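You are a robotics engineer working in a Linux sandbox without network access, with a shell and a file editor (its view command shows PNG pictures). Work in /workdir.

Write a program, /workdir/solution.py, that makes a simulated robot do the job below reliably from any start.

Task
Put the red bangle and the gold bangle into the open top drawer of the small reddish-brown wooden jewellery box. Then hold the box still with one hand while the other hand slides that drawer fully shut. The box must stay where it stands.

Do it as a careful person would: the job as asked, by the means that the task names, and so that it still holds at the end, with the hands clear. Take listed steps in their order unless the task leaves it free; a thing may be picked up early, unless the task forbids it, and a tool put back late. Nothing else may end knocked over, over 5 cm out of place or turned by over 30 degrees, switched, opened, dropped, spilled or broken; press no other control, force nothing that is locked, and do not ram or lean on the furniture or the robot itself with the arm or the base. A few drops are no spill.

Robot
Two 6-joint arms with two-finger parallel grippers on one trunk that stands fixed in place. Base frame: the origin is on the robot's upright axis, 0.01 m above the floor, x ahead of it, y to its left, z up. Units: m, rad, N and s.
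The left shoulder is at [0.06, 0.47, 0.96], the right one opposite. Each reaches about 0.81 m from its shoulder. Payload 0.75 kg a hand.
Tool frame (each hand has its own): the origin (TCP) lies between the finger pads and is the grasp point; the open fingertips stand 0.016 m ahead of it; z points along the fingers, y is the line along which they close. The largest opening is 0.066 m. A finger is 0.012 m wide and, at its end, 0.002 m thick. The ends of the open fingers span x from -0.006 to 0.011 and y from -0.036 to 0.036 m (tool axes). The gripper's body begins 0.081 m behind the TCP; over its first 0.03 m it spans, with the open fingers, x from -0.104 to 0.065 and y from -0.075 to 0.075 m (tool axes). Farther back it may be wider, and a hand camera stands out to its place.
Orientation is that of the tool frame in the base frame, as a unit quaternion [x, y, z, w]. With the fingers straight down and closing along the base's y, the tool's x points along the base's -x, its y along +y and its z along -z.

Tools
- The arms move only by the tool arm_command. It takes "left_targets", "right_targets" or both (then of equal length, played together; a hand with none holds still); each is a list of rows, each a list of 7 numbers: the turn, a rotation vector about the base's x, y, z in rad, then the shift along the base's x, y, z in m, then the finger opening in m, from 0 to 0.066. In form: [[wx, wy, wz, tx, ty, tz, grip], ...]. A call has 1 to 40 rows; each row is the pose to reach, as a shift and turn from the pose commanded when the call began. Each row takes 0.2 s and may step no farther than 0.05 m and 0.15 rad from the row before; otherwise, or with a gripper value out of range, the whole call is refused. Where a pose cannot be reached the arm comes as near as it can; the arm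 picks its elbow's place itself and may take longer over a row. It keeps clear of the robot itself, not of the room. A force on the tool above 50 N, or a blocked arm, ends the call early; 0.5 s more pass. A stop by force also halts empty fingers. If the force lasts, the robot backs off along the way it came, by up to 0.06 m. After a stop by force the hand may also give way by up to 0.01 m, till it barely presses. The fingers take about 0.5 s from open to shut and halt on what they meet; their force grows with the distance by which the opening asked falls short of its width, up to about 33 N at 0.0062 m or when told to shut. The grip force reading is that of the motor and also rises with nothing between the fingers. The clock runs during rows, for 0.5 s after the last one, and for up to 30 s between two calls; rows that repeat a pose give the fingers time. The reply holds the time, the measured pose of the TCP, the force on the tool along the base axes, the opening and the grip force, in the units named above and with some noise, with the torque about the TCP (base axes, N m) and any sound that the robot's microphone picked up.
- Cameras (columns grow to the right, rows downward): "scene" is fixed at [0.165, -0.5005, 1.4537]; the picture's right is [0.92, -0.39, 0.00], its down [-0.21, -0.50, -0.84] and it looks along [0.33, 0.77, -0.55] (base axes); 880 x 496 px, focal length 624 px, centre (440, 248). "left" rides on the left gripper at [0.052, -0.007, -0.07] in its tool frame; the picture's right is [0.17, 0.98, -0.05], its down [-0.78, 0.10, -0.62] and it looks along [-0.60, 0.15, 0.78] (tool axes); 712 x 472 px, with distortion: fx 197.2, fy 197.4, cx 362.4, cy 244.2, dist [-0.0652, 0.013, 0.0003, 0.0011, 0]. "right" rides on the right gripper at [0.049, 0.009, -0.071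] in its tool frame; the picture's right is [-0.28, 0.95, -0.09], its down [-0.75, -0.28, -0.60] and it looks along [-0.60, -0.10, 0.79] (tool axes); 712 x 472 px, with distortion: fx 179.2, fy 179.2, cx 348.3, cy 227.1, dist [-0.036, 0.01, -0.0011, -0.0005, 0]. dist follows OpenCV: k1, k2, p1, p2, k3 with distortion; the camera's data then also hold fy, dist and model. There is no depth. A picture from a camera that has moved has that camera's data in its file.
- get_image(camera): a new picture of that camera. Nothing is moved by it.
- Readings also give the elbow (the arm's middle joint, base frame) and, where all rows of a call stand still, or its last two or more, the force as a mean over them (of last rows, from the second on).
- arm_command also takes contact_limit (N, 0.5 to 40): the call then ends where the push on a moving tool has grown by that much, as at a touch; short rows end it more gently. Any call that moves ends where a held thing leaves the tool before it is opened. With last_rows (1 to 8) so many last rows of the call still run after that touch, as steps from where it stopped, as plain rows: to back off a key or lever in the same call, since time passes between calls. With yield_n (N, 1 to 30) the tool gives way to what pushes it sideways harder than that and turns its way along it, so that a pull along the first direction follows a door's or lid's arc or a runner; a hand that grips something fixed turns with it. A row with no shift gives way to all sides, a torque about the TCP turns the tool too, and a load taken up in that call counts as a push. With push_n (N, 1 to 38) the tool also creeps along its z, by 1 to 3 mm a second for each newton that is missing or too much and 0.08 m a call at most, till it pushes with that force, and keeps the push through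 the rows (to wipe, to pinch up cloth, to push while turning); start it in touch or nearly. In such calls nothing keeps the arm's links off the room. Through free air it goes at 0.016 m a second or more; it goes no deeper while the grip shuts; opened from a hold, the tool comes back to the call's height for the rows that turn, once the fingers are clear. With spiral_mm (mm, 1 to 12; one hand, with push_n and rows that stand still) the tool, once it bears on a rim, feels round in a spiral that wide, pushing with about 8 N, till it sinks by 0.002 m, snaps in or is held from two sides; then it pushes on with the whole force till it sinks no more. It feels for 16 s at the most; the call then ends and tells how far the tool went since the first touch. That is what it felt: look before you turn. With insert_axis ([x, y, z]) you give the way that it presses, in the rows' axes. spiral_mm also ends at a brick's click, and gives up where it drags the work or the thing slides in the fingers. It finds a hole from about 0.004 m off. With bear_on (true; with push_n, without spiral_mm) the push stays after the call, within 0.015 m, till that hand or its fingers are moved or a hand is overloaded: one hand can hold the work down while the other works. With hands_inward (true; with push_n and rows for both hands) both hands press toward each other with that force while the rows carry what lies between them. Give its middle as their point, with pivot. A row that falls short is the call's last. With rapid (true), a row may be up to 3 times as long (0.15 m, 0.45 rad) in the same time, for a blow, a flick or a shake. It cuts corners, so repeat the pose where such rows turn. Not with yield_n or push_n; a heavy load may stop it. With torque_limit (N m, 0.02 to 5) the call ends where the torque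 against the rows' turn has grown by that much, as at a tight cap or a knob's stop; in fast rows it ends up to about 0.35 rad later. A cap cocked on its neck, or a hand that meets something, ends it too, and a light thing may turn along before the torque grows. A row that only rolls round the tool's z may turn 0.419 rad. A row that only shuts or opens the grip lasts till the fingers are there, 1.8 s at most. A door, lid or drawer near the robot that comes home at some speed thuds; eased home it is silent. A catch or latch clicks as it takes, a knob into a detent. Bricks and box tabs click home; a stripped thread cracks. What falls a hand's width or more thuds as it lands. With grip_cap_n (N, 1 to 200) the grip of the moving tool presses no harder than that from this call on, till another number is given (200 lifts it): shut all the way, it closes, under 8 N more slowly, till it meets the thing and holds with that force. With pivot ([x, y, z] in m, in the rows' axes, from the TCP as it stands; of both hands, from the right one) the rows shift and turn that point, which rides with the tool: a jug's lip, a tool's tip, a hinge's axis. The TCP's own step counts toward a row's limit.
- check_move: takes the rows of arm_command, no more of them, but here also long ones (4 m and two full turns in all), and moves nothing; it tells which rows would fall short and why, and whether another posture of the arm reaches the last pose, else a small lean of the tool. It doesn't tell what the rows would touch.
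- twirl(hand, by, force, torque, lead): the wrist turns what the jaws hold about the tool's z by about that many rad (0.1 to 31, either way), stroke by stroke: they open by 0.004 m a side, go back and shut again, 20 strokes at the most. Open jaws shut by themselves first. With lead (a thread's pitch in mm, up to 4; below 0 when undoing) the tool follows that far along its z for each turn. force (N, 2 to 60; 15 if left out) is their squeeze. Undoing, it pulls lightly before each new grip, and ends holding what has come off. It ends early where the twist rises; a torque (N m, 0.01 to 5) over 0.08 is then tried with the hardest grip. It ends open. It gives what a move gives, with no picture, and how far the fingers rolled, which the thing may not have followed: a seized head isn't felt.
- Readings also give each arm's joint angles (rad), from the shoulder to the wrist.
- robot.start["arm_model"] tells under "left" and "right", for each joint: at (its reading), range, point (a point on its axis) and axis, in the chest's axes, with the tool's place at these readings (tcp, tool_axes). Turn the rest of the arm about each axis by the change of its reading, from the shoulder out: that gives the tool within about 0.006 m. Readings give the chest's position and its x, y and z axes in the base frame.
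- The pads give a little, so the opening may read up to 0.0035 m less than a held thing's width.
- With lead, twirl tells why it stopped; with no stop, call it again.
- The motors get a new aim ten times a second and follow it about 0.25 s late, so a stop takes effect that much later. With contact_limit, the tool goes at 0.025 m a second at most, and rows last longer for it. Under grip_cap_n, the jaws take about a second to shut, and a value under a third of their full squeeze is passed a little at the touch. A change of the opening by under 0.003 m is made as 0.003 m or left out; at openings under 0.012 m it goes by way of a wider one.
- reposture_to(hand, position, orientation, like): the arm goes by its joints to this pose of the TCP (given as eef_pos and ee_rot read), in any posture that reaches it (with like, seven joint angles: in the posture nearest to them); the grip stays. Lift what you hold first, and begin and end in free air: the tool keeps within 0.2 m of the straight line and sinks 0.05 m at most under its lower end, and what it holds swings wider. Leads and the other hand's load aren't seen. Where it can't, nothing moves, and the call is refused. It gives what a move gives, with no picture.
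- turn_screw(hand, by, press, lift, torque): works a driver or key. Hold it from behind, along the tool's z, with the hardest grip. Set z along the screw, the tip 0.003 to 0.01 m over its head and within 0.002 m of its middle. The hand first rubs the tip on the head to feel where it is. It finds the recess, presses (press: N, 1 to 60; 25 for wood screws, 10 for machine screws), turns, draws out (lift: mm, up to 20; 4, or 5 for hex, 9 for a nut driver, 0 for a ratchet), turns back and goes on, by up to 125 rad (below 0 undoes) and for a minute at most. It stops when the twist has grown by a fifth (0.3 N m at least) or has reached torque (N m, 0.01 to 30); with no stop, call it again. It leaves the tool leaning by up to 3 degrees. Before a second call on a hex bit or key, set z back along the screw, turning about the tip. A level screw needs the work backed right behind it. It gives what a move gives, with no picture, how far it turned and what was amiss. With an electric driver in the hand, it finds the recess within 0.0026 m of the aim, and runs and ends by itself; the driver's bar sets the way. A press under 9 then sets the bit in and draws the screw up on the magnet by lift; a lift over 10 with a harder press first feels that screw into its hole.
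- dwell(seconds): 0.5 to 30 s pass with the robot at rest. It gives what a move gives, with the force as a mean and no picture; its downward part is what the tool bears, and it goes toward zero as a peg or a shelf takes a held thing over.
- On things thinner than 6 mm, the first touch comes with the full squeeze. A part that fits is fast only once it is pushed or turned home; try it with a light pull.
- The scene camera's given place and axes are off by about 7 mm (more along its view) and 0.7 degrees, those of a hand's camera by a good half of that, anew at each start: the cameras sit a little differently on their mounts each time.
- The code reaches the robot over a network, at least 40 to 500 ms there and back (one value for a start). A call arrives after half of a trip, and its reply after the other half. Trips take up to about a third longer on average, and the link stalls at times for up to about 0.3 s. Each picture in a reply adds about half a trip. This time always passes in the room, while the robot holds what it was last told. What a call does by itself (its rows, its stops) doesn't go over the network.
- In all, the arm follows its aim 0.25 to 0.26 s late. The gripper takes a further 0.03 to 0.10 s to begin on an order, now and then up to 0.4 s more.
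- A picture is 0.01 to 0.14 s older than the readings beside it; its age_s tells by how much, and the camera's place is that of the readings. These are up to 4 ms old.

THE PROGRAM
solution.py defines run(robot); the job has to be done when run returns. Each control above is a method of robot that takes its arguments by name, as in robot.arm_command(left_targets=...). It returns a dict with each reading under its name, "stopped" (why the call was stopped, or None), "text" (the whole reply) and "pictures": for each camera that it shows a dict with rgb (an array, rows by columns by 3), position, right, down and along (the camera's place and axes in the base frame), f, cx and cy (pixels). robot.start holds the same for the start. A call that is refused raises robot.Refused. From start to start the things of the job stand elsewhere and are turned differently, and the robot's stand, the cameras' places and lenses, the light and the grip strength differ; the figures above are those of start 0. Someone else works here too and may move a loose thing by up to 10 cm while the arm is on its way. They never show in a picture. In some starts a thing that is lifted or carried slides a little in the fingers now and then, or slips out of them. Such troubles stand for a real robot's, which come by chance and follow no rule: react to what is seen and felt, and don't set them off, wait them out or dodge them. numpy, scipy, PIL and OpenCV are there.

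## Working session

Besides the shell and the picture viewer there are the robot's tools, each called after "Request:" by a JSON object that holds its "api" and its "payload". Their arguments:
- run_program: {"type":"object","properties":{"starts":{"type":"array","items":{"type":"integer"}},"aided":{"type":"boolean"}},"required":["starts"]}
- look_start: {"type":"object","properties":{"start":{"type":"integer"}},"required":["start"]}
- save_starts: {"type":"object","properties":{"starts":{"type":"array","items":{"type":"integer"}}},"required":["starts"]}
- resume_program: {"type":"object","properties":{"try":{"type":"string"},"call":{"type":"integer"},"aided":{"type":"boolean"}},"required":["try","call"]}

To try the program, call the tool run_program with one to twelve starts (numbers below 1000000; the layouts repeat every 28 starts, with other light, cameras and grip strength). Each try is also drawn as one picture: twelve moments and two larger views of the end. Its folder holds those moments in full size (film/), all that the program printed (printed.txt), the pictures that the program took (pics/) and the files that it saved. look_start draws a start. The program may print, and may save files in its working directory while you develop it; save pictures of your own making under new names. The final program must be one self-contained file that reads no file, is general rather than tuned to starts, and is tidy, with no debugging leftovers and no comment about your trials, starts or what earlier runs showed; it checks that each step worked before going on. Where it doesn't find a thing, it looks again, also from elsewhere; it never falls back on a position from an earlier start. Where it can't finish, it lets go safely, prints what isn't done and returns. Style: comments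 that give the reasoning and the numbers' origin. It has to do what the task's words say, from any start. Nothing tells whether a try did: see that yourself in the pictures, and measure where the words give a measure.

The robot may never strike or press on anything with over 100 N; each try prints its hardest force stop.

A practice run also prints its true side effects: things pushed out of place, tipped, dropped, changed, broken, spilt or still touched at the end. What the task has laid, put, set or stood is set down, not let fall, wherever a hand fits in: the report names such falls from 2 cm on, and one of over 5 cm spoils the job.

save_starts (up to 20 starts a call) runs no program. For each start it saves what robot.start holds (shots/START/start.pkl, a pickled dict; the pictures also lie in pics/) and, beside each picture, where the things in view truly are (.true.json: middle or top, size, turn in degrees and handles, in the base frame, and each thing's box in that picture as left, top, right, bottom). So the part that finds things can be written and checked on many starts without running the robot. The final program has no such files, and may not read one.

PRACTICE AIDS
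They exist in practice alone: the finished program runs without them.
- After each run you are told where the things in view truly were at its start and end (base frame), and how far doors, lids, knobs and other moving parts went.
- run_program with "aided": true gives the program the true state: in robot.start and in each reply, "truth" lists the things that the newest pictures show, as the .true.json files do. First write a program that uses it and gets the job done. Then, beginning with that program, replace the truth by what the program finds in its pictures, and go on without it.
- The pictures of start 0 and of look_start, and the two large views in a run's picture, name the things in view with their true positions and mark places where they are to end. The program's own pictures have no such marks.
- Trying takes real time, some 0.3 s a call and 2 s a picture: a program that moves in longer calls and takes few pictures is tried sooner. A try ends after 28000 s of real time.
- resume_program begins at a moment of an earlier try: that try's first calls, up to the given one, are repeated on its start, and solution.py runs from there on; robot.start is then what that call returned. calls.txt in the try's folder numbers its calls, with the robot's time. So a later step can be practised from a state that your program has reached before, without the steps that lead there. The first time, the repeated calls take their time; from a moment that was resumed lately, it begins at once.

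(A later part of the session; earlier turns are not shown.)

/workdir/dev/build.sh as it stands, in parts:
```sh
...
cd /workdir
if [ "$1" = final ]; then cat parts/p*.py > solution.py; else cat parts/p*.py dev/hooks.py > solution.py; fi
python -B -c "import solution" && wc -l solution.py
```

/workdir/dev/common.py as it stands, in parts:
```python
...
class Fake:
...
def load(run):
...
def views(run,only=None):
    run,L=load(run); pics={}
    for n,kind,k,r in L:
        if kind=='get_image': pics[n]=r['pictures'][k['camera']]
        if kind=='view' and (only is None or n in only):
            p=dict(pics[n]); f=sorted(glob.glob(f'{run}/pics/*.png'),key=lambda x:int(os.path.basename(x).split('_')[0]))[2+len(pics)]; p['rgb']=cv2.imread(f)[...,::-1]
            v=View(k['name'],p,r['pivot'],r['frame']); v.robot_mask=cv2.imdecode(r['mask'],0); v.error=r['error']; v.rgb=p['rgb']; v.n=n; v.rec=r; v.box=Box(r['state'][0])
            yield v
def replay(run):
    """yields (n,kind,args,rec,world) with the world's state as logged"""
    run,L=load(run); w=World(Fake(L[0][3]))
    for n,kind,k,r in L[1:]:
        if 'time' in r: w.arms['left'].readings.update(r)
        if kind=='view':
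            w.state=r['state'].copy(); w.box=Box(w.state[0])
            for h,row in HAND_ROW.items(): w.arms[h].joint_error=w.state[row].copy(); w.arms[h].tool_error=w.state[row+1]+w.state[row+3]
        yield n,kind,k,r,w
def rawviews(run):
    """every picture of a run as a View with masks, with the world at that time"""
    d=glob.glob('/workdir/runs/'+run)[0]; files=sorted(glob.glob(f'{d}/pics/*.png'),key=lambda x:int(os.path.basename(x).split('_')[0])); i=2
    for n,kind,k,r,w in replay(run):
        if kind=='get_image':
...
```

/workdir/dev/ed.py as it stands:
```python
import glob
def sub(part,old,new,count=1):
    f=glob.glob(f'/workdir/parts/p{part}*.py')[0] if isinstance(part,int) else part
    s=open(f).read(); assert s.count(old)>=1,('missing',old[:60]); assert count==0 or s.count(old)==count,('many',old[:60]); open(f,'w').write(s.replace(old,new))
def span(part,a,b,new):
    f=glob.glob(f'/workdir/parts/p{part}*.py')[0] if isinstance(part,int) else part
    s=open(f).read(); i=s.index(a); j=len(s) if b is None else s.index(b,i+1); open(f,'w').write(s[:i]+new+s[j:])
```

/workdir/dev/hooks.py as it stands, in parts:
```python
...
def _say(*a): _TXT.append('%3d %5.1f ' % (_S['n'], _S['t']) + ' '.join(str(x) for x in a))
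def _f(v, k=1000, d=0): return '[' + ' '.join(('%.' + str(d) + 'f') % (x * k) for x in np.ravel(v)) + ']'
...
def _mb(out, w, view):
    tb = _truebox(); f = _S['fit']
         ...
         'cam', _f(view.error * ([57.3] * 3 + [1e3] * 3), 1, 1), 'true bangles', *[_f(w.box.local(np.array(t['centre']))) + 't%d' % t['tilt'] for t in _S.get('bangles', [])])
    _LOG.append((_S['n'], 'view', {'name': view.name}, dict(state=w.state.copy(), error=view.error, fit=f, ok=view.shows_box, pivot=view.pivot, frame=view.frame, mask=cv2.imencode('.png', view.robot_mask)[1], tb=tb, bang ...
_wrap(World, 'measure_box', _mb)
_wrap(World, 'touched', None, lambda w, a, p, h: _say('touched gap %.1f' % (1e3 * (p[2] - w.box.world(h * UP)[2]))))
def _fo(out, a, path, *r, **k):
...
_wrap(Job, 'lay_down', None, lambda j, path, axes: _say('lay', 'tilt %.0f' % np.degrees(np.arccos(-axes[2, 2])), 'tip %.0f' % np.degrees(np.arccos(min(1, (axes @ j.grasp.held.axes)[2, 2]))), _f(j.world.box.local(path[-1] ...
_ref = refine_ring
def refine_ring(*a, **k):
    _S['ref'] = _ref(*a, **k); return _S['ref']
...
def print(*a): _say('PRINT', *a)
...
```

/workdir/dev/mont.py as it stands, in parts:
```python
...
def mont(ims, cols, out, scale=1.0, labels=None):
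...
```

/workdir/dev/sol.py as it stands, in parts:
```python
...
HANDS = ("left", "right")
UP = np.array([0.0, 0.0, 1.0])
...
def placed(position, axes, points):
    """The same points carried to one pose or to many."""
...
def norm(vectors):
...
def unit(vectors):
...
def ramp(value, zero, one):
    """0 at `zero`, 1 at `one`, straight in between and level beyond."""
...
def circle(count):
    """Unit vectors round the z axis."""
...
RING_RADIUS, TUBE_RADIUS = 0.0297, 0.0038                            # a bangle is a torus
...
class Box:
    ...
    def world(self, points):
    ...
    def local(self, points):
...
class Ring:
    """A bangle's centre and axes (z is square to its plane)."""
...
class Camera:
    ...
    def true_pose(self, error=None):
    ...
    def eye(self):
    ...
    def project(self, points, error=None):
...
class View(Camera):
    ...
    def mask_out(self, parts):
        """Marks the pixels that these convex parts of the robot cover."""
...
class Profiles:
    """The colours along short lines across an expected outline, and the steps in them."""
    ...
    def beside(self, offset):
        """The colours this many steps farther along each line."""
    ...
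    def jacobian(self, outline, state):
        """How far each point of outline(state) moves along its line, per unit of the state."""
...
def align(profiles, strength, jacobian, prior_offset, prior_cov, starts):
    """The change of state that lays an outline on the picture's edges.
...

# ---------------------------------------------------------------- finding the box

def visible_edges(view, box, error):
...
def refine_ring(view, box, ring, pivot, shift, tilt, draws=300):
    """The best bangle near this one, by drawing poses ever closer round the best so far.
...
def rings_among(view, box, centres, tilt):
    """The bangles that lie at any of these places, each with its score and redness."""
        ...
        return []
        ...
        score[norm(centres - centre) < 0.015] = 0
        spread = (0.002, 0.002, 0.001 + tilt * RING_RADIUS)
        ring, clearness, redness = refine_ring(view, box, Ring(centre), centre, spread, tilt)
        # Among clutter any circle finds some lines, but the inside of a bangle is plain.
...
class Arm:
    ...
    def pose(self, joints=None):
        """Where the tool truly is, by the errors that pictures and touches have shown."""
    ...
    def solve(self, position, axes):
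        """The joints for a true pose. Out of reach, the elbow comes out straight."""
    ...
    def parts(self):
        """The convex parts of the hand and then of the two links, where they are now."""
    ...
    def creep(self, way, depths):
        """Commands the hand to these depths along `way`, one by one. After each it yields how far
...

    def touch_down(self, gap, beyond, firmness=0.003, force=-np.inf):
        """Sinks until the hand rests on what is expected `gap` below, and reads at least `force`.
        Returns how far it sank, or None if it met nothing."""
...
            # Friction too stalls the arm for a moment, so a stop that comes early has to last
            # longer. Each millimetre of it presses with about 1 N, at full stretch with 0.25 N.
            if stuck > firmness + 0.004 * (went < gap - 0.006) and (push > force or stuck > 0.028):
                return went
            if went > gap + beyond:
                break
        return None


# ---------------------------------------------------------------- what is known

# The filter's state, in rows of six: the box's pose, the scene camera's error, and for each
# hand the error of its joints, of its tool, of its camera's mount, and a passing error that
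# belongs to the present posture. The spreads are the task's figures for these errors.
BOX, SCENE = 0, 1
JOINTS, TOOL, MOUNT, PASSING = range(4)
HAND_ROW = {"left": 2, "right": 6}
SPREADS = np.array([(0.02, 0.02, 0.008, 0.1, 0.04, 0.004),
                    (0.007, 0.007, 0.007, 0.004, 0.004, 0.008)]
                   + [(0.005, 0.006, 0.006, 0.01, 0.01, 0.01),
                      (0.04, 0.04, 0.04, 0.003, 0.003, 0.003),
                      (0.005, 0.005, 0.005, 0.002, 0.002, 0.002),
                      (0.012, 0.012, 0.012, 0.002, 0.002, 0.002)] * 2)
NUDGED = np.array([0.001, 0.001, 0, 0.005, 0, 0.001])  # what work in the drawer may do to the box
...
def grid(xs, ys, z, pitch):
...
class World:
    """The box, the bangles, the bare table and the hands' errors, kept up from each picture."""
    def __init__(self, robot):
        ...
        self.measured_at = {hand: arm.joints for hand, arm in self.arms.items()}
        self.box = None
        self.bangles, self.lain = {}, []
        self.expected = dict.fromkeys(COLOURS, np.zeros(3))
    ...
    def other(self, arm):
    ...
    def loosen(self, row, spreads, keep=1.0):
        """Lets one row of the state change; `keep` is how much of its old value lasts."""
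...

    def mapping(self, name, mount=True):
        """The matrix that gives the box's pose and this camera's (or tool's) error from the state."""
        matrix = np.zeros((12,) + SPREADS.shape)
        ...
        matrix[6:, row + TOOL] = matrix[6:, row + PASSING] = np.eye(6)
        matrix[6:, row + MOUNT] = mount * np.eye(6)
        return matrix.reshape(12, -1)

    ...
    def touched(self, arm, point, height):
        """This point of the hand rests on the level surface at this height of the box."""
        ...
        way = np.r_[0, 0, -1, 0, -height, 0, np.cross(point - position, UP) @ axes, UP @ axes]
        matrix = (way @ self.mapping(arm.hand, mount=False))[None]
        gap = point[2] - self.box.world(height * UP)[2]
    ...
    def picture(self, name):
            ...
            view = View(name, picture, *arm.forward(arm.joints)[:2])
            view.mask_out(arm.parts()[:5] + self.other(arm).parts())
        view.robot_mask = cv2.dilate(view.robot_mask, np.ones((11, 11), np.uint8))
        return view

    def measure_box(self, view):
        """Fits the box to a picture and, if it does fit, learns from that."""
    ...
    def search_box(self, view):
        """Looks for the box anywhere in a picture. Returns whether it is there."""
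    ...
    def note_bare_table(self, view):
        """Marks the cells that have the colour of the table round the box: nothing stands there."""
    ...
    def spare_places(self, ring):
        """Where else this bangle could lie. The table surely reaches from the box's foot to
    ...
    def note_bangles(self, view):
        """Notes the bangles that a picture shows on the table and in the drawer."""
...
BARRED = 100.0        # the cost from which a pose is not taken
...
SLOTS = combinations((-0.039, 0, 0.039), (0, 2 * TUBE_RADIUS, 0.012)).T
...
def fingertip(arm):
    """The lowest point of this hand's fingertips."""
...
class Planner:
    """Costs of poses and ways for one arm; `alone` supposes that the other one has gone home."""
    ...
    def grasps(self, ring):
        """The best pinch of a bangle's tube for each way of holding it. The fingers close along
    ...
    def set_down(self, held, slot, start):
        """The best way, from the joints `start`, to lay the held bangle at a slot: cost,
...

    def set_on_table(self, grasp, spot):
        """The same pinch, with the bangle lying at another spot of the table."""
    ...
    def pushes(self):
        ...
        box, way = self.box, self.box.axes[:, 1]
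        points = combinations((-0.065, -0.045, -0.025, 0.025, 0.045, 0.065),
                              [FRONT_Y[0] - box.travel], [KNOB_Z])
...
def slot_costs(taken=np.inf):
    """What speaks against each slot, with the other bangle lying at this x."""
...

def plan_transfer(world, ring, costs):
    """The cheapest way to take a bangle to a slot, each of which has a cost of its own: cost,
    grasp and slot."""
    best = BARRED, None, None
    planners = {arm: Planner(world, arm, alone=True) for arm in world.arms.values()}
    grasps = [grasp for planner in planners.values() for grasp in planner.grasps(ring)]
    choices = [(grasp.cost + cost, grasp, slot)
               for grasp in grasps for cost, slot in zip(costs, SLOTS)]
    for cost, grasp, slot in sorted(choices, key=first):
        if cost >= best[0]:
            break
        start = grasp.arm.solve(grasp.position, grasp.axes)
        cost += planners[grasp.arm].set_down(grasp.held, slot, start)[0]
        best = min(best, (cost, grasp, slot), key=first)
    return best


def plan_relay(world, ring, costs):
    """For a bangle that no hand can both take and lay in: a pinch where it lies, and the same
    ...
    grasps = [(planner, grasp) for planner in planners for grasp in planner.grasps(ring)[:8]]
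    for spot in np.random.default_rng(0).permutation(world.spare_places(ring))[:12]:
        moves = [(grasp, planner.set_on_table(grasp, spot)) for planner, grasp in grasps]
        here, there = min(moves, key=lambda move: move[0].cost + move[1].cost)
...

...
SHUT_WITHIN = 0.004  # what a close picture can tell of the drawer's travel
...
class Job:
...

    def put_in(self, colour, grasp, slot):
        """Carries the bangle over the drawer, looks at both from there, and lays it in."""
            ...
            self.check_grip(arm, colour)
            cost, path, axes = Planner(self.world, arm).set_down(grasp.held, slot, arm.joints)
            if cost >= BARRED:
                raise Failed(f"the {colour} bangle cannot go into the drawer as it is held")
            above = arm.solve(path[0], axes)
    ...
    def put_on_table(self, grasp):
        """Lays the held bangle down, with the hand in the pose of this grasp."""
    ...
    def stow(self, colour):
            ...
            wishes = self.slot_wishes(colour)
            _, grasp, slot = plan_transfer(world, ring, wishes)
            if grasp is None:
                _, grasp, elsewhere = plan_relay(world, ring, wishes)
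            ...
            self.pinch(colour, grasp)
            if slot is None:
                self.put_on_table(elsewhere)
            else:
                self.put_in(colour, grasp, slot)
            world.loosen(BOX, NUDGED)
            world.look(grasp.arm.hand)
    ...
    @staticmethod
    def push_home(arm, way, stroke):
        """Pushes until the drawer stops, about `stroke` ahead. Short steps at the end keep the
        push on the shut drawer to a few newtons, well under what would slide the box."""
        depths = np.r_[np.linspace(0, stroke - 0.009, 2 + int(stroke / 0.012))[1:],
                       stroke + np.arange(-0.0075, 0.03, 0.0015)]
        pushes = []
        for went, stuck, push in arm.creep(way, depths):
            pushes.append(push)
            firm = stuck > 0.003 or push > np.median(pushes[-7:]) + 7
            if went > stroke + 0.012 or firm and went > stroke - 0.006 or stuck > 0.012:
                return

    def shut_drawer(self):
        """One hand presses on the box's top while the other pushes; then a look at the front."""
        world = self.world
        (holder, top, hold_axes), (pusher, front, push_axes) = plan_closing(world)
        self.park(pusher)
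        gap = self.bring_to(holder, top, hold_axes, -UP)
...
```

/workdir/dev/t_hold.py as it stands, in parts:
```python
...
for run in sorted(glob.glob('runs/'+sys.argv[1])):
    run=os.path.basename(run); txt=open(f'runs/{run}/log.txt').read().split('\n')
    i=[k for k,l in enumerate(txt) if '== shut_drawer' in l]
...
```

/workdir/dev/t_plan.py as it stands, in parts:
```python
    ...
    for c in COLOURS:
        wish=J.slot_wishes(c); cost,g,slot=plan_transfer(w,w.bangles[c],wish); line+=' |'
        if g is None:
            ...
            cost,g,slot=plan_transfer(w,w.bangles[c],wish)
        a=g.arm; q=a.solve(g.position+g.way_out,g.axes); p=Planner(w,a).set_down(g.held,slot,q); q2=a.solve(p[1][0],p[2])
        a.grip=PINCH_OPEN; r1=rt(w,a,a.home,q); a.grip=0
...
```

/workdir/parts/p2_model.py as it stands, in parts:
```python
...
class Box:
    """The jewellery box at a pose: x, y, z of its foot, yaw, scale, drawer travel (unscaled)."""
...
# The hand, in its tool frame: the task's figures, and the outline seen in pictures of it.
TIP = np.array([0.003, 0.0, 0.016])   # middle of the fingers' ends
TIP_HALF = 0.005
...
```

View /workdir/dev/m1.png

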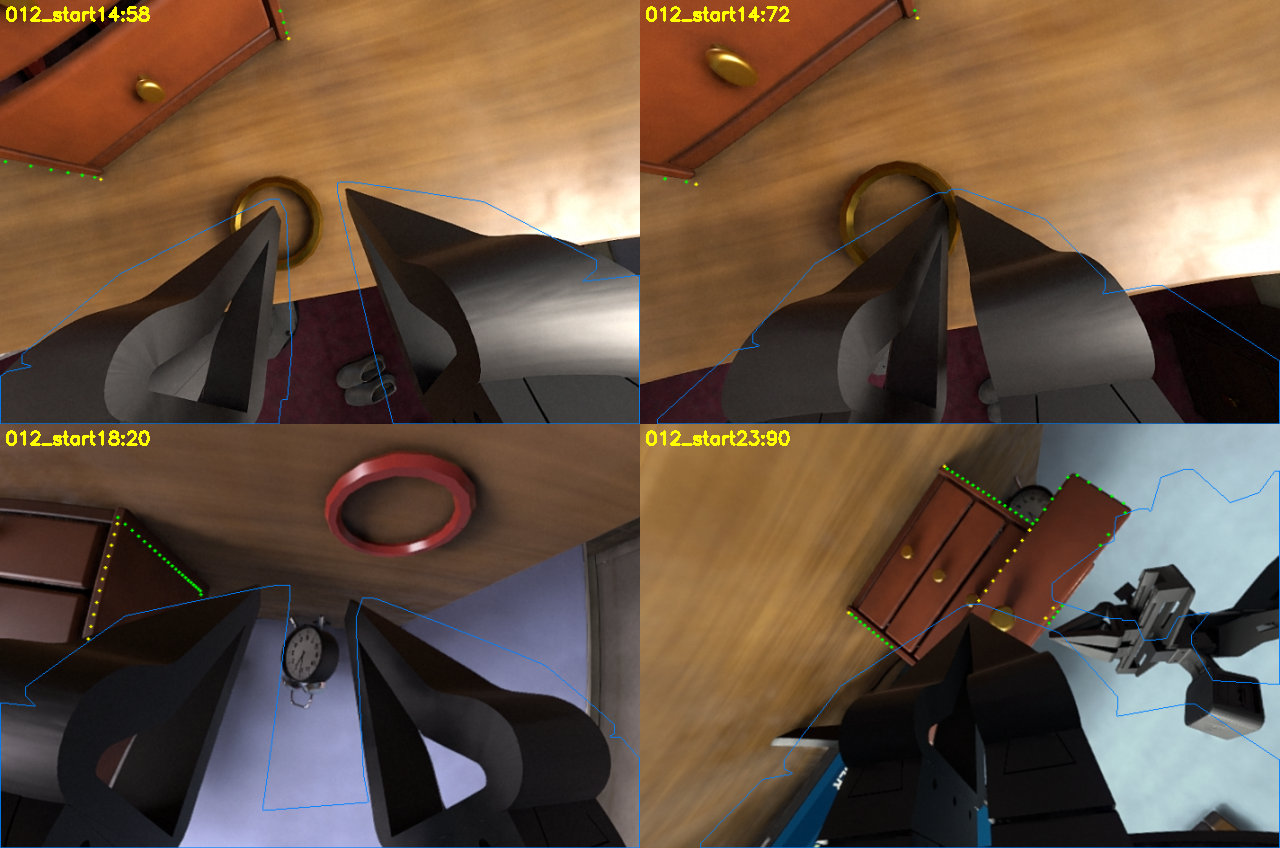

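```bash
cd /workdir && cat >> dev/common.py <<'E'
def world_at(run,n0):
    """the world after call n0, with bangles, bare table and the held ring"""
    vs={v.n:v for v in views(run) if v.n<=n0}; held=None
    for n,kind,k,r,w in replay(run):
        if n>n0: break
        if kind=='view':
            w.note_bare_table(vs[n]); w.note_bangles(vs[n]); keep=(w.state.copy(),dict(w.arms['left'].readings))
        if kind=='held': p,R=r['pose']; held=Ring((r['centre']-p)@R,R.T@r['axes'])
    w.arms['left'].readings.update(keep[1])
    return w,held
E
cat > /tmp/z.py <<'E'
import sys; sys.path.insert(0,'/workdir/dev')
from common import *
for run,n in (('012_start16',41),('012_start16',74)):
    w,held=world_at(run,n); a=w.arms['left']; P=Planner(w,a); print(a.joints,held.centre,held.axes[:,2])
    print([round(P.set_down(held,s,a.joints)[0],1) for s in SLOTS])
    cr=Planner.crowding; Planner.crowding=lambda s,j,*a,**k:np.zeros(len(j)); print([round(P.set_down(held,s,a.joints)[0],1) for s in SLOTS]); Planner.crowding=cr
w,held=world_at('012_start1',59); r=w.bangles['gold']; print(w.box.local(r.centre))
for a in w.arms.values(): print([round(g.cost,1) for g in Planner(w,a,alone=True).grasps(r)[:8]])
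sp=w.spare_places(r); print(len(sp)); 
for spot in np.random.default_rng(0).permutation(sp)[:12]: print((w.box.local(spot)*1e3).round()[:2],round(plan_transfer(w,Ring(spot),slot_costs(-.036))[0],1),end='; ')
E
python /tmp/z.py 2>&1 | sed 's/np.float64//g' | tail -20
```

```text
[-1.037  0.88   0.537  0.469  0.96   2.416] [ 0.002 -0.032  0.018] [ 0.682  0.002 -0.732]
[(101.6), (2.9), (1.9), (102.2), (6.7), (4.9), (102.6), (102.5), (102.5)]
[(0.6), (0.6), (0.6), (1.8), (1.8), (1.8), (5.2), (5.3), (5.5)]
[-0.986  0.946  0.371  0.258  1.108 -0.393] [0.001 0.034 0.019] [-0.682  0.041 -0.73 ]
[(102.3), (2.9), (1.8), (102.3), (102.3), (8.0), (102.4), (102.3), (102.3)]
[(0.6), (0.6), (0.6), (1.1), (1.2), (1.2), (2.6), (2.7), (2.8)]
[ 0.203 -0.21   0.004]
[(103.0), (103.0), (103.0), (103.0), (103.1), (103.1), (103.1), (103.1)]
[(1.5), (1.7), (1.9), (1.9), (1.9), (2.0), (2.2), (2.6)]
41
[ 140. -120.] 100.0; [-160.  -60.] 11.0; [  80. -180.] 100.0; [  50. -120.] 100.0; [ 110. -120.] 100.0; [ -40. -120.] 15.7; [ 200. -210.] 100.0; [  50. -180.] 100.0; [-130.  -60.] 12.0; [-130. -120.] 11.2; [ 170. -210.] 100.0; [ -10. -150.] 15.1; 
```

```bash
cd /workdir && cat > dev/t_fing.py <<'E'
from common import *
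def lines(opening,P=(-.002,.008,-.027,.027,.002,.023)):
    h=opening/2; out=[]
    for s in (-1,1):
        for (x0,x1) in ((P[0],P[2]),(P[1],P[3])):
            for (y0,y1) in ((0,0),(P[4],P[5])):
                out.append(np.linspace((x0,s*(h+y0),.016),(x1,s*(h+y1),-.04),20))
    return np.array(out)
if __name__=='__main__':
  ims=[]
  for run,n in (('012_start14',58),('012_start18',22),('012_start17',7),('012_start20',12),('012_start22',9),('012_start16',24)):
    for v in views(run,[n]):
        L=lines(v.rec['opening'][v.name]); px=v.project(placed(v.pivot,v.frame,L.reshape(-1,3)),np.zeros(6))[0]
        z=2; im=cv2.resize(np.ascontiguousarray((255*(v.rgb[...,::-1]/255)**.6).astype(np.uint8)),None,fx=z,fy=z,interpolation=cv2.INTER_CUBIC)
        for i,p in enumerate(px): cv2.circle(im,tuple(((p+.5)*z-.5).round().astype(int).tolist()),1,[(0,255,0),(0,0,255),(255,255,0),(0,255,255)][i//20%4],-1)
        c=px.reshape(8,20,2)[:,0].mean(0)*z; ims.append(cv2.getRectSubPix(im,(620,260),(float(c[0]),float(c[1]+80))))
  mont(ims,2,'dev/m1.png')
E
python dev/t_fing.py
```

```text
(no output)
```

View /workdir/dev/m1.png

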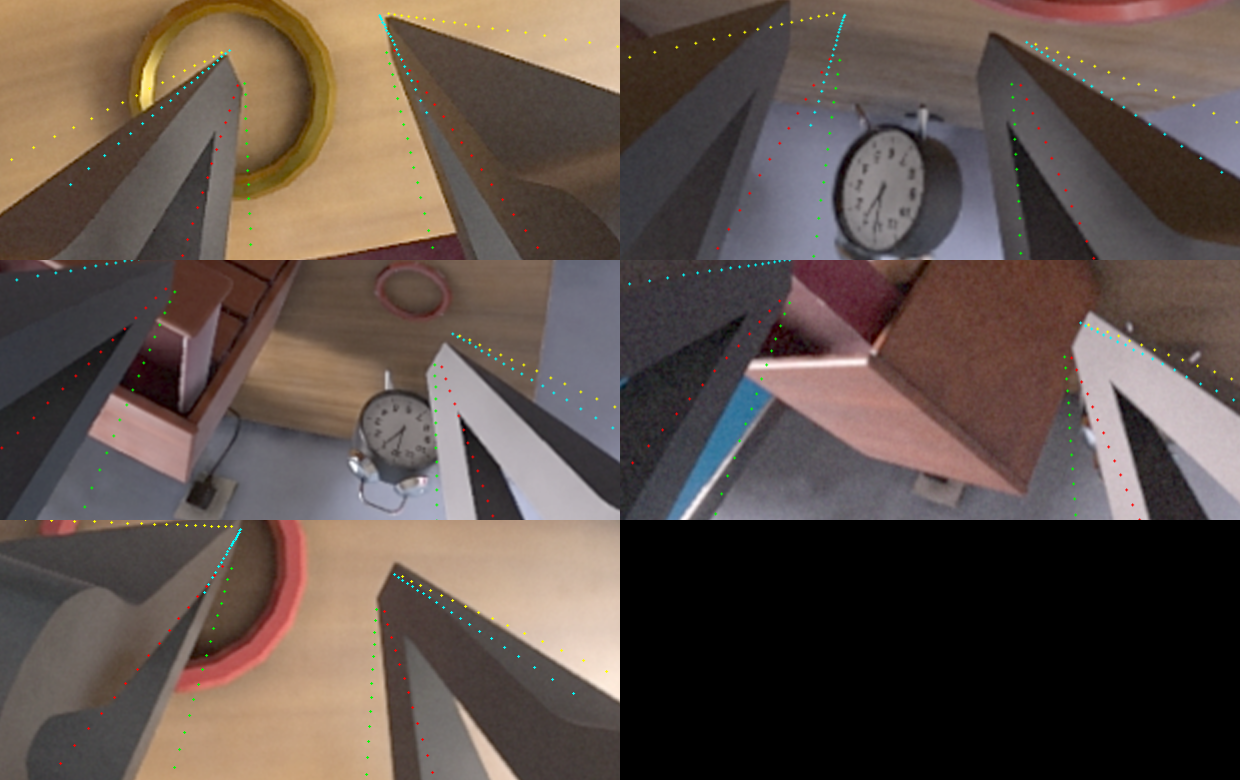

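```bash
cd /workdir && cat > dev/t_fing.py <<'E'
from common import *
S0=np.array([-.002,.008,.36,.36,.002,.36])
def edges(opening,S):
    back=np.tile(np.linspace(.002,.032,16),4); side=np.repeat((-1,1,-1,1),16); near=np.repeat((0,0,1,1),16)
    way=np.c_[np.where(near,S[3],-S[2]),side*near*S[5],-np.ones(64)]
    pts=np.c_[np.where(near,S[1],S[0]),side*(opening/2+near*S[4]),np.full(64,.016)]+back[:,None]*way
    core=np.c_[np.full(64,.003),side*(opening/2+.001+.15*back),.016-back]
    return pts,way,core
def fit(v,opening,sp,S=S0,prior=np.zeros(6)):
    cov=np.diag(np.r_[[.007]*3,[.0035]*3,sp]**2); st=np.r_[prior,np.zeros(6)]; p0=st.copy()
    pr=lambda p,s:v.project(placed(v.pivot,v.frame,p),s[:6])[0]
    for starts,reach in ((100,40),(1,8)):
        pts,way,core=edges(opening,S+st[6:]); px=pr(pts,st); al=unit(pr(pts+.001*way,st)-px); nm=al[:,::-1]*(1,-1); nm*=np.sign(((px-pr(core,st))*nm).sum(1))[:,None]
        P=Profiles(v,px,nm,np.ones(len(px)),reach)
        grey=ramp(norm(P.beside(3)[...,1:])-norm(P.beside(-3)[...,1:]),-.1,.1)
        ch,inf,sup=align(P,P.steps*(.5+.5*grey),P.jacobian(lambda s:pr(edges(opening,S+s[6:])[0],s),st),p0-st,cov,starts); st=st+ch
    return st,sup.mean(),pr(edges(opening,S+st[6:])[0],st)
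if __name__=='__main__':
  V=[]
  for run in sorted(glob.glob('runs/0[01][812]*')):
    for v in views(os.path.basename(run)):
        if v.name!='scene' and v.rec['opening'][v.name]>.03: v.robot_mask[:]=0; v.run=run[5:]; V.append(v)
  low=[v for v in V if v.rec['opening'][v.name]<.04 and v.pivot[2]-v.box.table<.048]
  S=S0.copy()
  for it in range(4):
    R=[fit(v,v.rec['opening'][v.name],[.0015,.0015,.04,.04,.001,.04],S) for v in low]; A=np.array([r[0] for r in R]); S+=np.median(A[:,6:],0)
    print(len(low),S*1e3,'cam mean',A[:,:6].mean(0)*1e3,'sd',A.std(0)*1e3,np.percentile([r[1] for r in R],[0,10,50]))
  last=None
  for v in V[::1]:
    if not v.run.startswith('012') or v.n>70: continue
    st,sup,_=fit(v,v.rec['opening'][v.name],[1e-5]*6,S)
    if v.run!=last: print('\n'+v.run,end=' '); last=v.run
    print(v.name[0]+('*' if v in low else ''),'%.1f'%sup,'%.0f,%.0f,%.0f'%tuple(st[3:6]*1e3),end=' | ')
E
python dev/t_fing.py | sed 's/  */ /g'
```

```text
62 [ -0.952 7.281 336.94 289.08 1.937 336.462] cam mean [ 0.002 -1.711 -0.035 -2.021 -0.604 3.143] sd [ 1.194 0.599 1.52 2.037 2.595 1.74 0.607 0.457 13.864 18.918 0.125 6.993] [0.269 0.422 0.613]
62 [ -0.057 6.858 308.936 261.172 1.887 328.106] cam mean [-0.195 -0.132 0.139 -2.716 -0.455 2.306] sd [ 0.814 0.336 1.087 2.247 2.652 1.415 0.539 0.341 10.695 9.222 0.138 4.927] [0.282 0.574 0.692]
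62 [ 0.441 6.733 284.472 253.978 1.848 326.549] cam mean [-0.117 0.452 -0.011 -2.599 -0.255 1.168] sd [0.875 0.307 1.166 2.119 2.923 1.263 0.51 0.351 7.988 8.105 0.149 5.387] [0.45 0.602 0.712]
62 [ 0.662 6.819 265.447 252.294 1.811 326.44 ] cam mean [-0.104 0.506 -0.113 -2.283 -0.267 0.466] sd [0.979 0.302 1.178 2.113 2.925 1.252 0.526 0.362 7.928 7.863 0.152 5.191] [0.496 0.603 0.72 ]

012_start1 l 0.7 -1,2,-8 | l 0.6 -1,4,-4 | r 0.8 -2,-2,-2 | r 0.7 -2,-1,-2 | l 0.6 -4,3,-2 | l* 0.5 -4,3,-2 | l 0.6 -3,3,-2 | l* 0.5 -3,3,-2 | 
012_start14 l 0.5 -4,-3,-2 | l 0.7 -2,-4,-6 | r 0.7 -1,-2,1 | r 0.7 -0,-1,1 | l 0.6 -4,-4,-2 | l* 0.6 -4,-4,-2 | r 0.8 -2,-1,4 | r* 0.8 -2,-1,3 | 
012_start16 l 0.7 -2,1,-5 | l 0.6 -2,1,-5 | r 0.7 -5,-4,2 | r 0.7 -4,-5,0 | l 0.7 -4,2,-3 | l* 0.7 -3,2,-2 | l 0.8 -3,1,-0 | l* 0.8 -3,2,-1 | l 0.5 -3,1,-3 | l* 0.6 -3,1,-2 | 
012_start17 l 0.8 3,1,-3 | l 0.8 3,3,-3 | r 0.7 2,3,-2 | r 0.8 1,3,-3 | l 0.7 0,3,0 | l* 0.7 1,4,0 | r 0.7 -1,2,1 | r* 0.7 -1,3,0 | 
012_start18 l 0.6 -2,9,1 | l 0.8 -2,9,1 | r 0.7 -3,-1,-0 | r 0.7 -4,-1,-1 | l 0.7 -5,9,4 | l 0.5 -3,10,3 | l* 0.5 -4,10,3 | l 0.6 -3,10,3 | l* 0.7 -4,10,4 | 
012_start20 l 0.8 1,1,-2 | l 0.8 1,3,-1 | l 0.7 1,2,-2 | r 0.7 3,-1,-4 | r 0.7 3,-2,-3 | l 0.8 0,3,-1 | l* 0.8 -0,2,0 | r* 0.7 2,-2,-2 | r* 0.8 1,-2,-0 | 
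012_start22 l 0.7 -2,1,-4 | l 0.7 -3,-0,-3 | r 0.7 4,-2,-4 | r 0.7 4,-2,-3 | l 0.7 -4,1,-1 | l* 0.7 -4,1,-1 | r* 0.7 2,-2,-1 | r* 0.7 3,-3,0 | 
012_start23 l 0.7 -0,2,-3 | l 0.8 -1,1,-2 | r 0.7 4,1,-10 | r 0.6 -0,4,2 | r 0.7 1,-0,-2 | r* 0.7 1,-0,-1 | r* 0.7 2,-1,-4 | r* 0.7 -0,-1,-1 | 
```

```bash
cd /workdir && python - <<'E'
import sys; sys.path.insert(0,'dev')
from ed import *
f='dev/t_fing.py'
span(f,'S0=','def fit','''S0=np.array([-.001,.009,.27,.26,.002,.33,.016,0,0])
def edges(opening,S):
    P,W,C=[],[],[]
    for s in (-1,1):
        h=s*(opening/2+S[8]); a=np.array([S[0]+s*S[7],h,S[6]]); b=np.array([S[1]+s*S[7],h,S[6]])
        for p,w,ts in ((a,(-S[2],0,-1),np.linspace(.002,.032,16)),(b+(0,s*S[4],0),(S[3],s*S[5],-1),np.linspace(.002,.032,16)),((a+b)/2,(1,0,0),np.linspace(-.003,.003,5))):
            for t in ts: q=p+t*np.array(w); P.append(q); W.append(w); C.append((.004,h+s*(.001+.15*(S[6]-q[2])),q[2]-.004))
    return np.array(P),np.array(W),np.array(C)
''')
sub(f,'st=np.r_[prior,np.zeros(6)]','st=np.r_[prior,np.zeros(9)]')
span(f,'  for it in range(4)',None,'''  for it in range(8):
    R=[fit(v,v.rec['opening'][v.name],[.002,.002,.06,.06,.002,.06,.002,.001,.001],S) for v in V[::2]]; A=np.array([r[0] for r in R if r[1]>.55]); S+=np.mean(A[:,6:],0)*1.5; m=A[:,3:6].mean(0); S[:2]-=m[0]; S[6]-=m[2]
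    print(len(A),(S*1e3).round(1),'cam mean',(A[:,:6].mean(0)*1e3).round(1),'sd',(A.std(0)[3:6]*1e3).round(1),np.percentile([r[1] for r in R],[0,10,50]))
  ims=[]
  for v in low[::11]:
        st,sup,px=fit(v,v.rec['opening'][v.name],[1e-5]*9,S)
        z=2; im=cv2.resize(np.ascontiguousarray((255*(v.rgb[...,::-1]/255)**.6).astype(np.uint8)),None,fx=z,fy=z,interpolation=cv2.INTER_CUBIC)
        for i,p in enumerate(px): cv2.circle(im,tuple(((p+.5)*z-.5).round().astype(int).tolist()),1,(0,255,0),-1)
        c=px.mean(0)*z; ims.append(cv2.getRectSubPix(im,(400,200),(float(c[0]),float(c[1]))))
  mont(ims,3,'dev/m1.png')
''')
E
python dev/t_fing.py | sed 's/  */ /g'
```

```text
101 [ 0.7 8.6 202.6 238.9 1.6 324. 15.5 0. 0.4] cam mean [-0.5 0.4 0.2 -0.5 0.1 0.3] sd [1.9 2.6 1.3] [0.515 0.593 0.75 ]
105 [ -0.1 9.1 184.3 249.6 1.6 330.1 15.9 -0. 0.3] cam mean [-0.6 0.3 0.1 0.1 0.1 -0.2] sd [2. 2.8 1.3] [0.513 0.596 0.77 ]
106 [ -0.4 8.9 169.7 245.8 1.5 330. 15.9 0. 0.3] cam mean [-0.7 0.1 0.3 0.2 0.1 -0. ] sd [1.9 2.8 1.2] [0.549 0.598 0.774]
106 [ -0.6 8.9 162.1 244.9 1.3 330.4 16. 0. 0.4] cam mean [-0.7 0.1 0.2 0.1 0.2 -0.1] sd [1.8 2.7 1.2] [0.544 0.603 0.778]
105 [ -0.7 8.9 157.6 245.8 1.2 332.1 16.1 0. 0.4] cam mean [-0.7 0.1 0.2 0. 0.2 -0. ] sd [1.8 2.8 1.2] [0.541 0.614 0.782]
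107 [ -0.8 8.9 153.5 242.7 1. 331.5 16.2 0.1 0.4] cam mean [-0.7 0. 0.2 0. 0.1 -0.1] sd [1.9 2.7 1.2] [0.556 0.611 0.786]
106 [ -0.9 9. 151.7 245.7 0.9 334.2 16.2 0. 0.5] cam mean [-0.8 0.1 0.2 -0. 0.1 -0. ] sd [1.9 2.8 1.2] [0.548 0.618 0.784]
106 [ -1. 9. 151. 244.2 0.8 335.1 16.4 0. 0.5] cam mean [-0.7 0. 0.2 0.1 0.1 -0.1] sd [1.9 2.8 1.2] [0.546 0.621 0.786]
```

View /workdir/dev/m1.png

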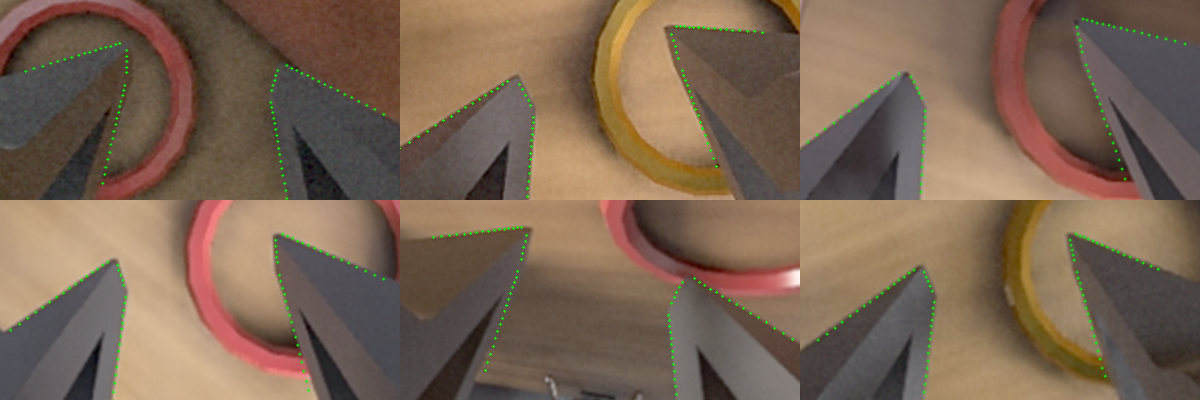

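```bash
cd /workdir && python - <<'E'
import sys; sys.path.insert(0,'dev')
from ed import *
sub(2,'''TIP = np.array([0.003, 0.0, 0.016])''','''TIP = np.array([0.004, 0.0, 0.016])''')
s=open('parts/p2_model.py').read().rstrip('\n')+'''


def finger_edges(opening):
    """Points on the outline of the fingers' last 3 cm as the hand's camera sees it, their
    directions, and for each a point within the finger."""
    rows = []
    for side in (-1, 1):
        end = TIP + (0, side * (opening / 2 + 0.0005), 0)
        back = np.linspace(0.002, 0.032, 16)
        for start, way, lengths in (((-TIP_HALF, 0, 0), (-0.15, 0, -1), back),
                                    ((TIP_HALF, side * 0.001, 0), (0.245, side * 0.335, -1), back),
                                    ((0, 0, 0), (1, 0, 0), np.linspace(-0.003, 0.003, 5))):
            for point in end + start + np.outer(lengths, way):
                within = end + (0, side * 0.001, -0.004) + (point - end) * (0, 0.5, 1)
                rows.append((point, way, within))
    return np.swapaxes(rows, 0, 1)


'''
open('parts/p2_model.py','w').write(s)
sub(3,'''# ---------------------------------------------------------------- finding the box
''','''def fit_fingers(view, opening):
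    """The error of a hand camera's place on its mount, from where the open fingers appear, and
    the share of their outline that lies on edges."""
    points, ways, within = finger_edges(opening)

    def outline(error, points=points):
        return view.project(placed(view.pivot, view.frame, points), error)[0]

    error, cov = np.zeros(6), np.diag(np.repeat((0.007, 0.0035), 3) ** 2)  # the task's figures
    for starts, reach in ((100, 40), (1, 8)):
        pixels = outline(error)
        normals = unit(outline(error, points + 0.001 * ways) - pixels)[:, ::-1] * (1, -1)
        normals *= np.sign((normals * (pixels - outline(error, within))).sum(1, keepdims=True))
        profiles = Profiles(view, pixels, normals, np.ones(len(pixels)), reach)
        # The fingers are greyer than what lies behind them.
        greyer = norm(profiles.beside(3)[..., 1:]) - norm(profiles.beside(-3)[..., 1:])
        change, _, support = align(profiles, profiles.steps * ramp(greyer, -0.3, 0.1).clip(0.5),
                                   profiles.jacobian(outline, error), -error, cov, starts)
        error = error + change
    return error, support.mean()


# ---------------------------------------------------------------- finding the box
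''')
span(6,"# The filter's state","NUDGED",'''# The filter's state, in rows of six: the box's pose, the scene camera's error, and for each
# hand the error of its joints, that of its tool, and a passing error that belongs to the present
# posture. The spreads are the task's figures for these errors.
BOX, SCENE = 0, 1
JOINTS, TOOL, PASSING = range(3)
HAND_ROW = {"left": 2, "right": 5}
SPREADS = np.array([(0.02, 0.02, 0.008, 0.1, 0.04, 0.004),
                    (0.007, 0.007, 0.007, 0.004, 0.004, 0.008)]
                   + [(0.005, 0.006, 0.006, 0.01, 0.01, 0.01),
                      (0.04, 0.04, 0.04, 0.003, 0.003, 0.003),
                      (0.012, 0.012, 0.012, 0.002, 0.002, 0.002)] * 2)
''')
sub(6,'''    def mapping(self, name, mount=True):
        """The matrix that gives the box's pose and this camera's (or tool's) error from the state."""''','''    def mapping(self, name):
        """The matrix that gives the box's pose and this camera's error from the state."""''')
sub(6,'''        matrix[6:, row + MOUNT] = mount * np.eye(6)
''','')
sub(6,"self.mapping(arm.hand, mount=False)","self.mapping(arm.hand)")
sub(6,'''        self.box = None
''','''        self.mount_errors = {hand: [] for hand in HANDS}
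        self.box = None
''')
sub(6,'''            view.mask_out(arm.parts()[:5] + self.other(arm).parts())
''','''            self.correct_mount(view, arm.opening)
            view.mask_out(arm.parts()[:5] + self.other(arm).parts())
''')
sub(6,'''    def measure_box(self, view):''','''    def correct_mount(self, view, opening):
        """Sets a hand's camera where its pictures of the open fingers have shown it to be."""
        errors = self.mount_errors[view.name]
        if opening > 0.03:
            error, share = fit_fingers(view, opening)
            if share > 0.5:
                errors.append(error)
        if errors:
            view.position, view.axes = view.true_pose(np.median(errors, 0))

    def measure_box(self, view):''')
f='dev/common.py'
sub(f,"w.state=r['state'].copy(); w.box=Box(w.state[0])","w.state=r['state'].copy() if len(r['state'])==8 else np.delete(r['state'],[4,8],0); w.box=Box(w.state[0])")
sub(f,"w.state[row+1]+w.state[row+3]","w.state[row+1]+w.state[row+2]")
sub(f,"v.box=Box(r['state'][0])\n","v.box=Box(r['state'][0])\n            if 'cam' in r: v.position,v.axes=r['cam']\n")
sub('dev/hooks.py',"pivot=view.pivot,","pivot=view.pivot, cam=(view.position, view.axes),")
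sub('dev/hooks.py',"_ref = refine_ring\n","""_ff = fit_fingers
def fit_fingers(*a):
    out = _ff(*a); _say('   fingers', _f(out[0][3:], d=1), '%.2f' % out[1]); return out
_ref = refine_ring
""")
E
cat dev/t_acc2.py | head -30
```

```text
from common import *
V=[v for f in sorted(glob.glob('runs/'+sys.argv[1])) for v in views(f[5:]) if v.name!='scene' and v.rec['tb'] is not None]
def mk(w0,w1,w2,w3,s0,s1):
    def likeness(colours):
        hue, saturation = hue_and_saturation(colours)
        tinted = ramp(saturation, s0, s1)
        return np.stack([np.ones_like(hue), tinted * ramp(hue, w0, w1) * ramp(hue, w3, w2), tinted * ramp(hue, -60, -40) * ramp(hue, 22, 2)], -1)
    return likeness
for par in [0]:
    rng=np.random.default_rng(0); good=[];bad=[];same=[]
    for v in V:
        tb=v.rec['tb']; cov=np.diag(np.r_[.002,.002,.002,.005,.01,.002,[.04]*3,[.006]*3]**2)
        st,inf,sh,n=fit_box(v,np.r_[tb,v.error*[1,1,1,0,0,0]],cov)
        if n<30: continue
        good.append((sh,n))
        for i in range(2):
            s2=fit_box(v,np.r_[tb,st[6:9]+rng.normal(size=3)*.04,0,0,0],cov)[0]; same.append(norm(s2[6:9]-st[6:9])<.02)
        for i in range(2):
            a=rng.uniform(0,6.3); s2,inf,sh,n=fit_box(v,np.r_[tb+[.08*np.cos(a),.08*np.sin(a),0,rng.normal()*.2,0,0],v.error*[1,1,1,0,0,0]],cov)
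            if n>30: bad.append((sh,n))
    g=np.array(good)[:,0];b=np.array(bad)[:,0]
    print(par,'good',np.percentile(g,[0,5,25,50]).round(2),'bad',np.percentile(b,[50,75,95,100]).round(2),'auc %.3f'%(g[:,None]>b).mean(),'same %.2f'%np.mean(same))
```

```bash
cd /workdir && cat > dev/t_filter.py <<'E'
from common import *
def cache(run):
    d,L=load(run); files=sorted(glob.glob(f'{d}/pics/*.png'),key=lambda x:int(os.path.basename(x).split('_')[0])); i=2; ev=[]; rd=dict(L[0][3])
    txt=open(d+'/log.txt').read().split('\n'); touch={int(l.split()[0]) for l in txt if 'touched gap' in l}; shut=[int(l.split()[0]) for l in txt if '  push ' in l]+[170]
    for n,kind,k,r in L[1:]:
        if n>shut[0]: break
        if 'time' in r: rd={**rd,**r}
        if kind=='get_image': i+=1; p=dict(r['pictures'][k['camera']]); p['rgb']=cv2.imread(files[i])[...,::-1]; ev.append(dict(n=n,name=k['camera'],p=p,rd=rd,touch=n-1 in touch))
        if kind=='view': ev[-1].update(tb=r['tb'],T=r['bangles'],box=r['state'][0])
        if kind=='held': p,R=r['pose']; ev[-1]['held']=Ring((r['centre']-p)@R,R.T@r['axes'])
    return L[0][3],[e for e in ev if 'tb' in e]
def refilter(run,start,ev,out,zs=(.001,.004)):
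    w=World(Fake(start)); prev=None
    for e in ev:
        w.arms['left'].readings.update(e['rd']); w.robot.get_image=lambda camera:{'pictures':{camera:e['p']}}; a=w.arms.get(e['name']); TB=Box(e['tb'])
        if e['touch'] and prev.name==e['name']:
            gap=fingertip(a)[2]-w.box.table; row=[gap]; p,R=a.pose(); c=p+R@e['held'].centre; c[2]=w.box.table+TUBE_RADIUS*w.box.scale
            cand=max(rings_among(prev,w.box,c+grid((-.025,.025),(-.025,.025),0,.003),.01),key=lambda r:r[1])[0]
            for z in zs:
                r=refine_ring(prev,w.box,cand,cand.centre,(.003,.003,z),.01)[0]; row.append(fingertip(a)[2]-r.centre[2]+TUBE_RADIUS*w.box.scale)
            out['gap'].append(row); w.touched(a,fingertip(a),0)
        v=w.picture(e['name'])
        if w.box is None:
            if not w.search_box(v): continue
        w.measure_box(v); prev=v; out['ok'].append(v.shows_box)
        if 'held' in e and not e['touch'] and e['T']:
            p,R=a.pose(); r=refine_ring(v,w.box,Ring(p+R@e['held'].centre,R@e['held'].axes),fingertip(a),.003,.1)[0]
            t=min((np.array(t['centre']) for t in e['T']),key=lambda t:norm(t-r.centre))
            out['held'].append(w.box.local(r.centre)-TB.local(t)); out['id'].append(f"{run}:{e['n']}"); out['box'].append(w.state[0]-e['tb']); w.loosen(BOX,NUDGED)
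            out['tube'].append(norm((r.centre-p-R@TIP)@r.axes[:,:2])-RING_RADIUS*w.box.scale)
def report(C):
    out={k:[] for k in 'gap held id box ok tube'.split()}
    for run,(s,ev) in C.items(): refilter(run,s,ev,out)
    G,H,B=(np.array(out[k])*1e3 for k in ('gap','held','box')); f=lambda x:str(x.round(1))
    print('ok %.2f'%np.mean(out['ok']),'gap',f(G.mean(0)),f(G.std(0)),'held',f(H.mean(0)),f(H.std(0)),'box',f(B.mean(0)),f(B.std(0)),'tube %.1f %.1f'%(np.mean(out['tube'])*1e3,np.std(out['tube'])*1e3))
    print('   worst',[(out['id'][i],f(H[i])) for i in np.argsort(-norm(H))[:4]],flush=True)
def caches(g='01[12]*'): return {r[5:]:cache(r[5:]) for r in sorted(glob.glob('runs/'+g))}
if __name__=='__main__': report(caches())
E
export OMP_NUM_THREADS=1; time python dev/t_filter.py 2>&1 | tail -8
```

```text
ok 0.70 gap [-0.3  0.2  0.7] [2.8 2.4 2.2] held [ 0.6 -1.1  0.5] [2.2 2.1 2.1] box [ 1.1 -0.1  0.2  0.7 -9.9 -0. ] [2.4 3.4 1.8 5.6 4.8 1.5] tube 0.7 1.8
   worst [('012_start23:35', '[ 5.3  0.2 -4.7]'), ('012_start14:36', '[-3.2 -5.2  1.9]'), ('012_start22:36', '[ 5.8 -2.5  0.3]'), ('011_start1:39', '[0.2 1.7 5.3]')]
real	1m10.350s
user	1m2.868s
sys	0m7.270s
```

```bash
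cd /workdir && python - <<'E'
import sys; sys.path.insert(0,'dev')
from ed import *
sub(4,'''        spread = (0.002, 0.002, 0.001 + tilt * RING_RADIUS)
''','''        # From close by, its size in the picture tells its height as well.
        spread = (0.002, 0.002, 0.001 + 0.0025 * (tilt > 0.05 or norm(centre - view.eye) < 0.2))
''')
span(5,"    def touch_down(",None,'''    def touch_down(self, gap, beyond, firmness=0.003, force=-np.inf):
        """Sinks until the hand rests on what is expected `gap` below, and the force read has
        grown by `force`. Returns how far it sank, or None if it met nothing."""
        pushes = []
        for went, stuck, push in self.creep(-UP, np.arange(0.003, gap + beyond + 0.05, 0.003)):
            pushes.append(push)
            # Each millimetre stuck presses with about 1 N, at full stretch with 0.25 N.
            pressing = push - np.median(pushes[:3]) > force or stuck > 0.028
            # Friction too stalls the arm for a moment, so a stop that comes early has to last.
            if pressing and stuck > firmness + 0.004 * (went < gap - 0.006):
                return went
            if went > gap + beyond:
                break
        return None


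''')
sub(8,"HOLD_FORCE = 16      # N read while pressing on the box's top; about 5 of them are friction","HOLD_FORCE = 11      # N on the box's top; a much harder press drags the box sideways")
span(8,"    def push_home(","    def shut_drawer(",'''    def push_home(arm, way, stroke):
        """Pushes until the drawer stops, about `stroke` ahead, or a knob's length earlier if the
        fingers bear on that. Short steps at the end ease it home and keep the push on the shut
        drawer to a few newtons."""
        near = max(stroke - 0.024, 0)
        depths = np.r_[np.linspace(0, near, 2 + int(near / 0.012))[1:-1],
                       np.arange(near, stroke + 0.03, 0.0015)]
        pushes, firmness = [], [0]
        for went, stuck, push in arm.creep(way, depths):
            # A soft arm shows the stop by lagging, a stiff one by the force it reads.
            pushes.append(push)
            firmness.append(stuck / 0.004 + (push - np.median(pushes[-9:])) / 6.5)
            stopped = went > near and np.mean(firmness[-2:]) > 1
            if stopped or stuck > 0.012 or went > stroke + 0.012:
                return

''')
sub(7,"(-0.065, -0.045, -0.025, 0.025, 0.045, 0.065)","(-0.065, -0.05, -0.033, 0.033, 0.05, 0.065)")
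sub(7,'''    def set_on_table(self''','''    def best_set_down(self, held, costs, start, below=BARRED):
        """The same for the best slot, where each has a cost of its own."""
        best = below, None, None
        for wish, slot in sorted(zip(costs, SLOTS), key=first):
            if wish < best[0]:
                cost, path, axes = self.set_down(held, slot, start)
                best = min(best, (wish + cost, path, axes), key=first)
        return best

    def set_on_table(self''')
span(7,"def plan_transfer(","def plan_relay(",'''def plan_transfer(world, ring, costs):
    """The cost and the grasp of the cheapest way to take a bangle to a slot."""
    best = BARRED, None
    planners = {arm: Planner(world, arm, alone=True) for arm in world.arms.values()}
    grasps = [grasp for planner in planners.values() for grasp in planner.grasps(ring)]
    for grasp in sorted(grasps, key=lambda grasp: grasp.cost):
        start = grasp.arm.solve(grasp.position, grasp.axes)
        cost, path, _ = planners[grasp.arm].best_set_down(grasp.held, costs, start,
                                                          below=best[0] - grasp.cost)
        if path:
            best = grasp.cost + cost, grasp
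    return best


''')
sub(7,'''    for spot in np.random.default_rng(0).permutation(world.spare_places(ring))[:12]:
''','''    for count, spot in enumerate(np.random.default_rng(0).permutation(world.spare_places(ring))):
        if count >= 12 and best[0] < BARRED:
            break
''')
sub(8,"def put_in(self, colour, grasp, slot):","def put_in(self, colour, grasp, wishes):")
sub(8,'''            cost, path, axes = Planner(self.world, arm).set_down(grasp.held, slot, arm.joints)
            if cost >= BARRED:
''','''            _, path, axes = Planner(self.world, arm).best_set_down(grasp.held, wishes, arm.joints)
            if path is None:
''')
sub(8,'''            _, grasp, slot = plan_transfer(world, ring, wishes)
''','''            grasp, elsewhere = plan_transfer(world, ring, wishes)[1], None
''')
sub(8,'''            if slot is None:
                self.put_on_table(elsewhere)
            else:
                self.put_in(colour, grasp, slot)
''','''            if elsewhere:
                self.put_on_table(elsewhere)
            else:
                self.put_in(colour, grasp, wishes)
''')
f='dev/t_plan.py'
sub(f,"cost,g,slot=plan_transfer","cost,g=plan_transfer",0)
sub(f,"p=Planner(w,a).set_down(g.held,slot,q);","p=Planner(w,a).best_set_down(g.held,wish,q); slot=w.box.local(p[1][-1]+p[2]@g.held.centre)[::2];")
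E
cat > /tmp/z.py <<'E'
import sys; sys.path.insert(0,'/workdir/dev')
from common import *
w,held=world_at('012_start1',59); r=w.bangles['gold']; t0=time.time()
c,g,e=plan_relay(w,r,slot_costs(-.036)); print(c,time.time()-t0,e and w.box.local(e.position+e.axes@e.held.centre))
a=w.arms['right']; P=Planner(w,a,alone=True); G=P.grasps(r)
for s in w.spare_places(r): 
    l=w.box.local(s)
    if l[0]<.06: print((l[:2]*1e3).round(),'%.0f %.0f'%(min(P.set_on_table(g,s).cost+g.cost for g in G[:8]),min(P.set_on_table(g,s).cost+g.cost for g in G)),'%.0f'%plan_transfer(w,Ring(s),slot_costs(-.036))[0],end='; ')
E
python /tmp/z.py 2>&1 | tail -5
```

```text
13.165190817426552 7.218402862548828 [-0.16  -0.09   0.004]
[ -10. -150.] 103 11 15; [  20. -150.] 104 11 25; [  50. -150.] 103 11 100; [-100. -120.] 3 3 12; [ -70. -120.] 103 103 14; [ -40. -120.] 103 103 16; [ -10. -120.] 103 103 24; [  20. -120.] 103 103 100; [  50. -120.] 104 104 100; [-160.  -90.] 2 2 11; [-130.  -90.] 3 3 11; [-160.  -60.] 104 104 11; [-130.  -60.] 104 104 12; [-160.  -30.] 105 105 11; [-130.  -30.] 105 105 12; [-130.    0.] 105 105 13; 
```

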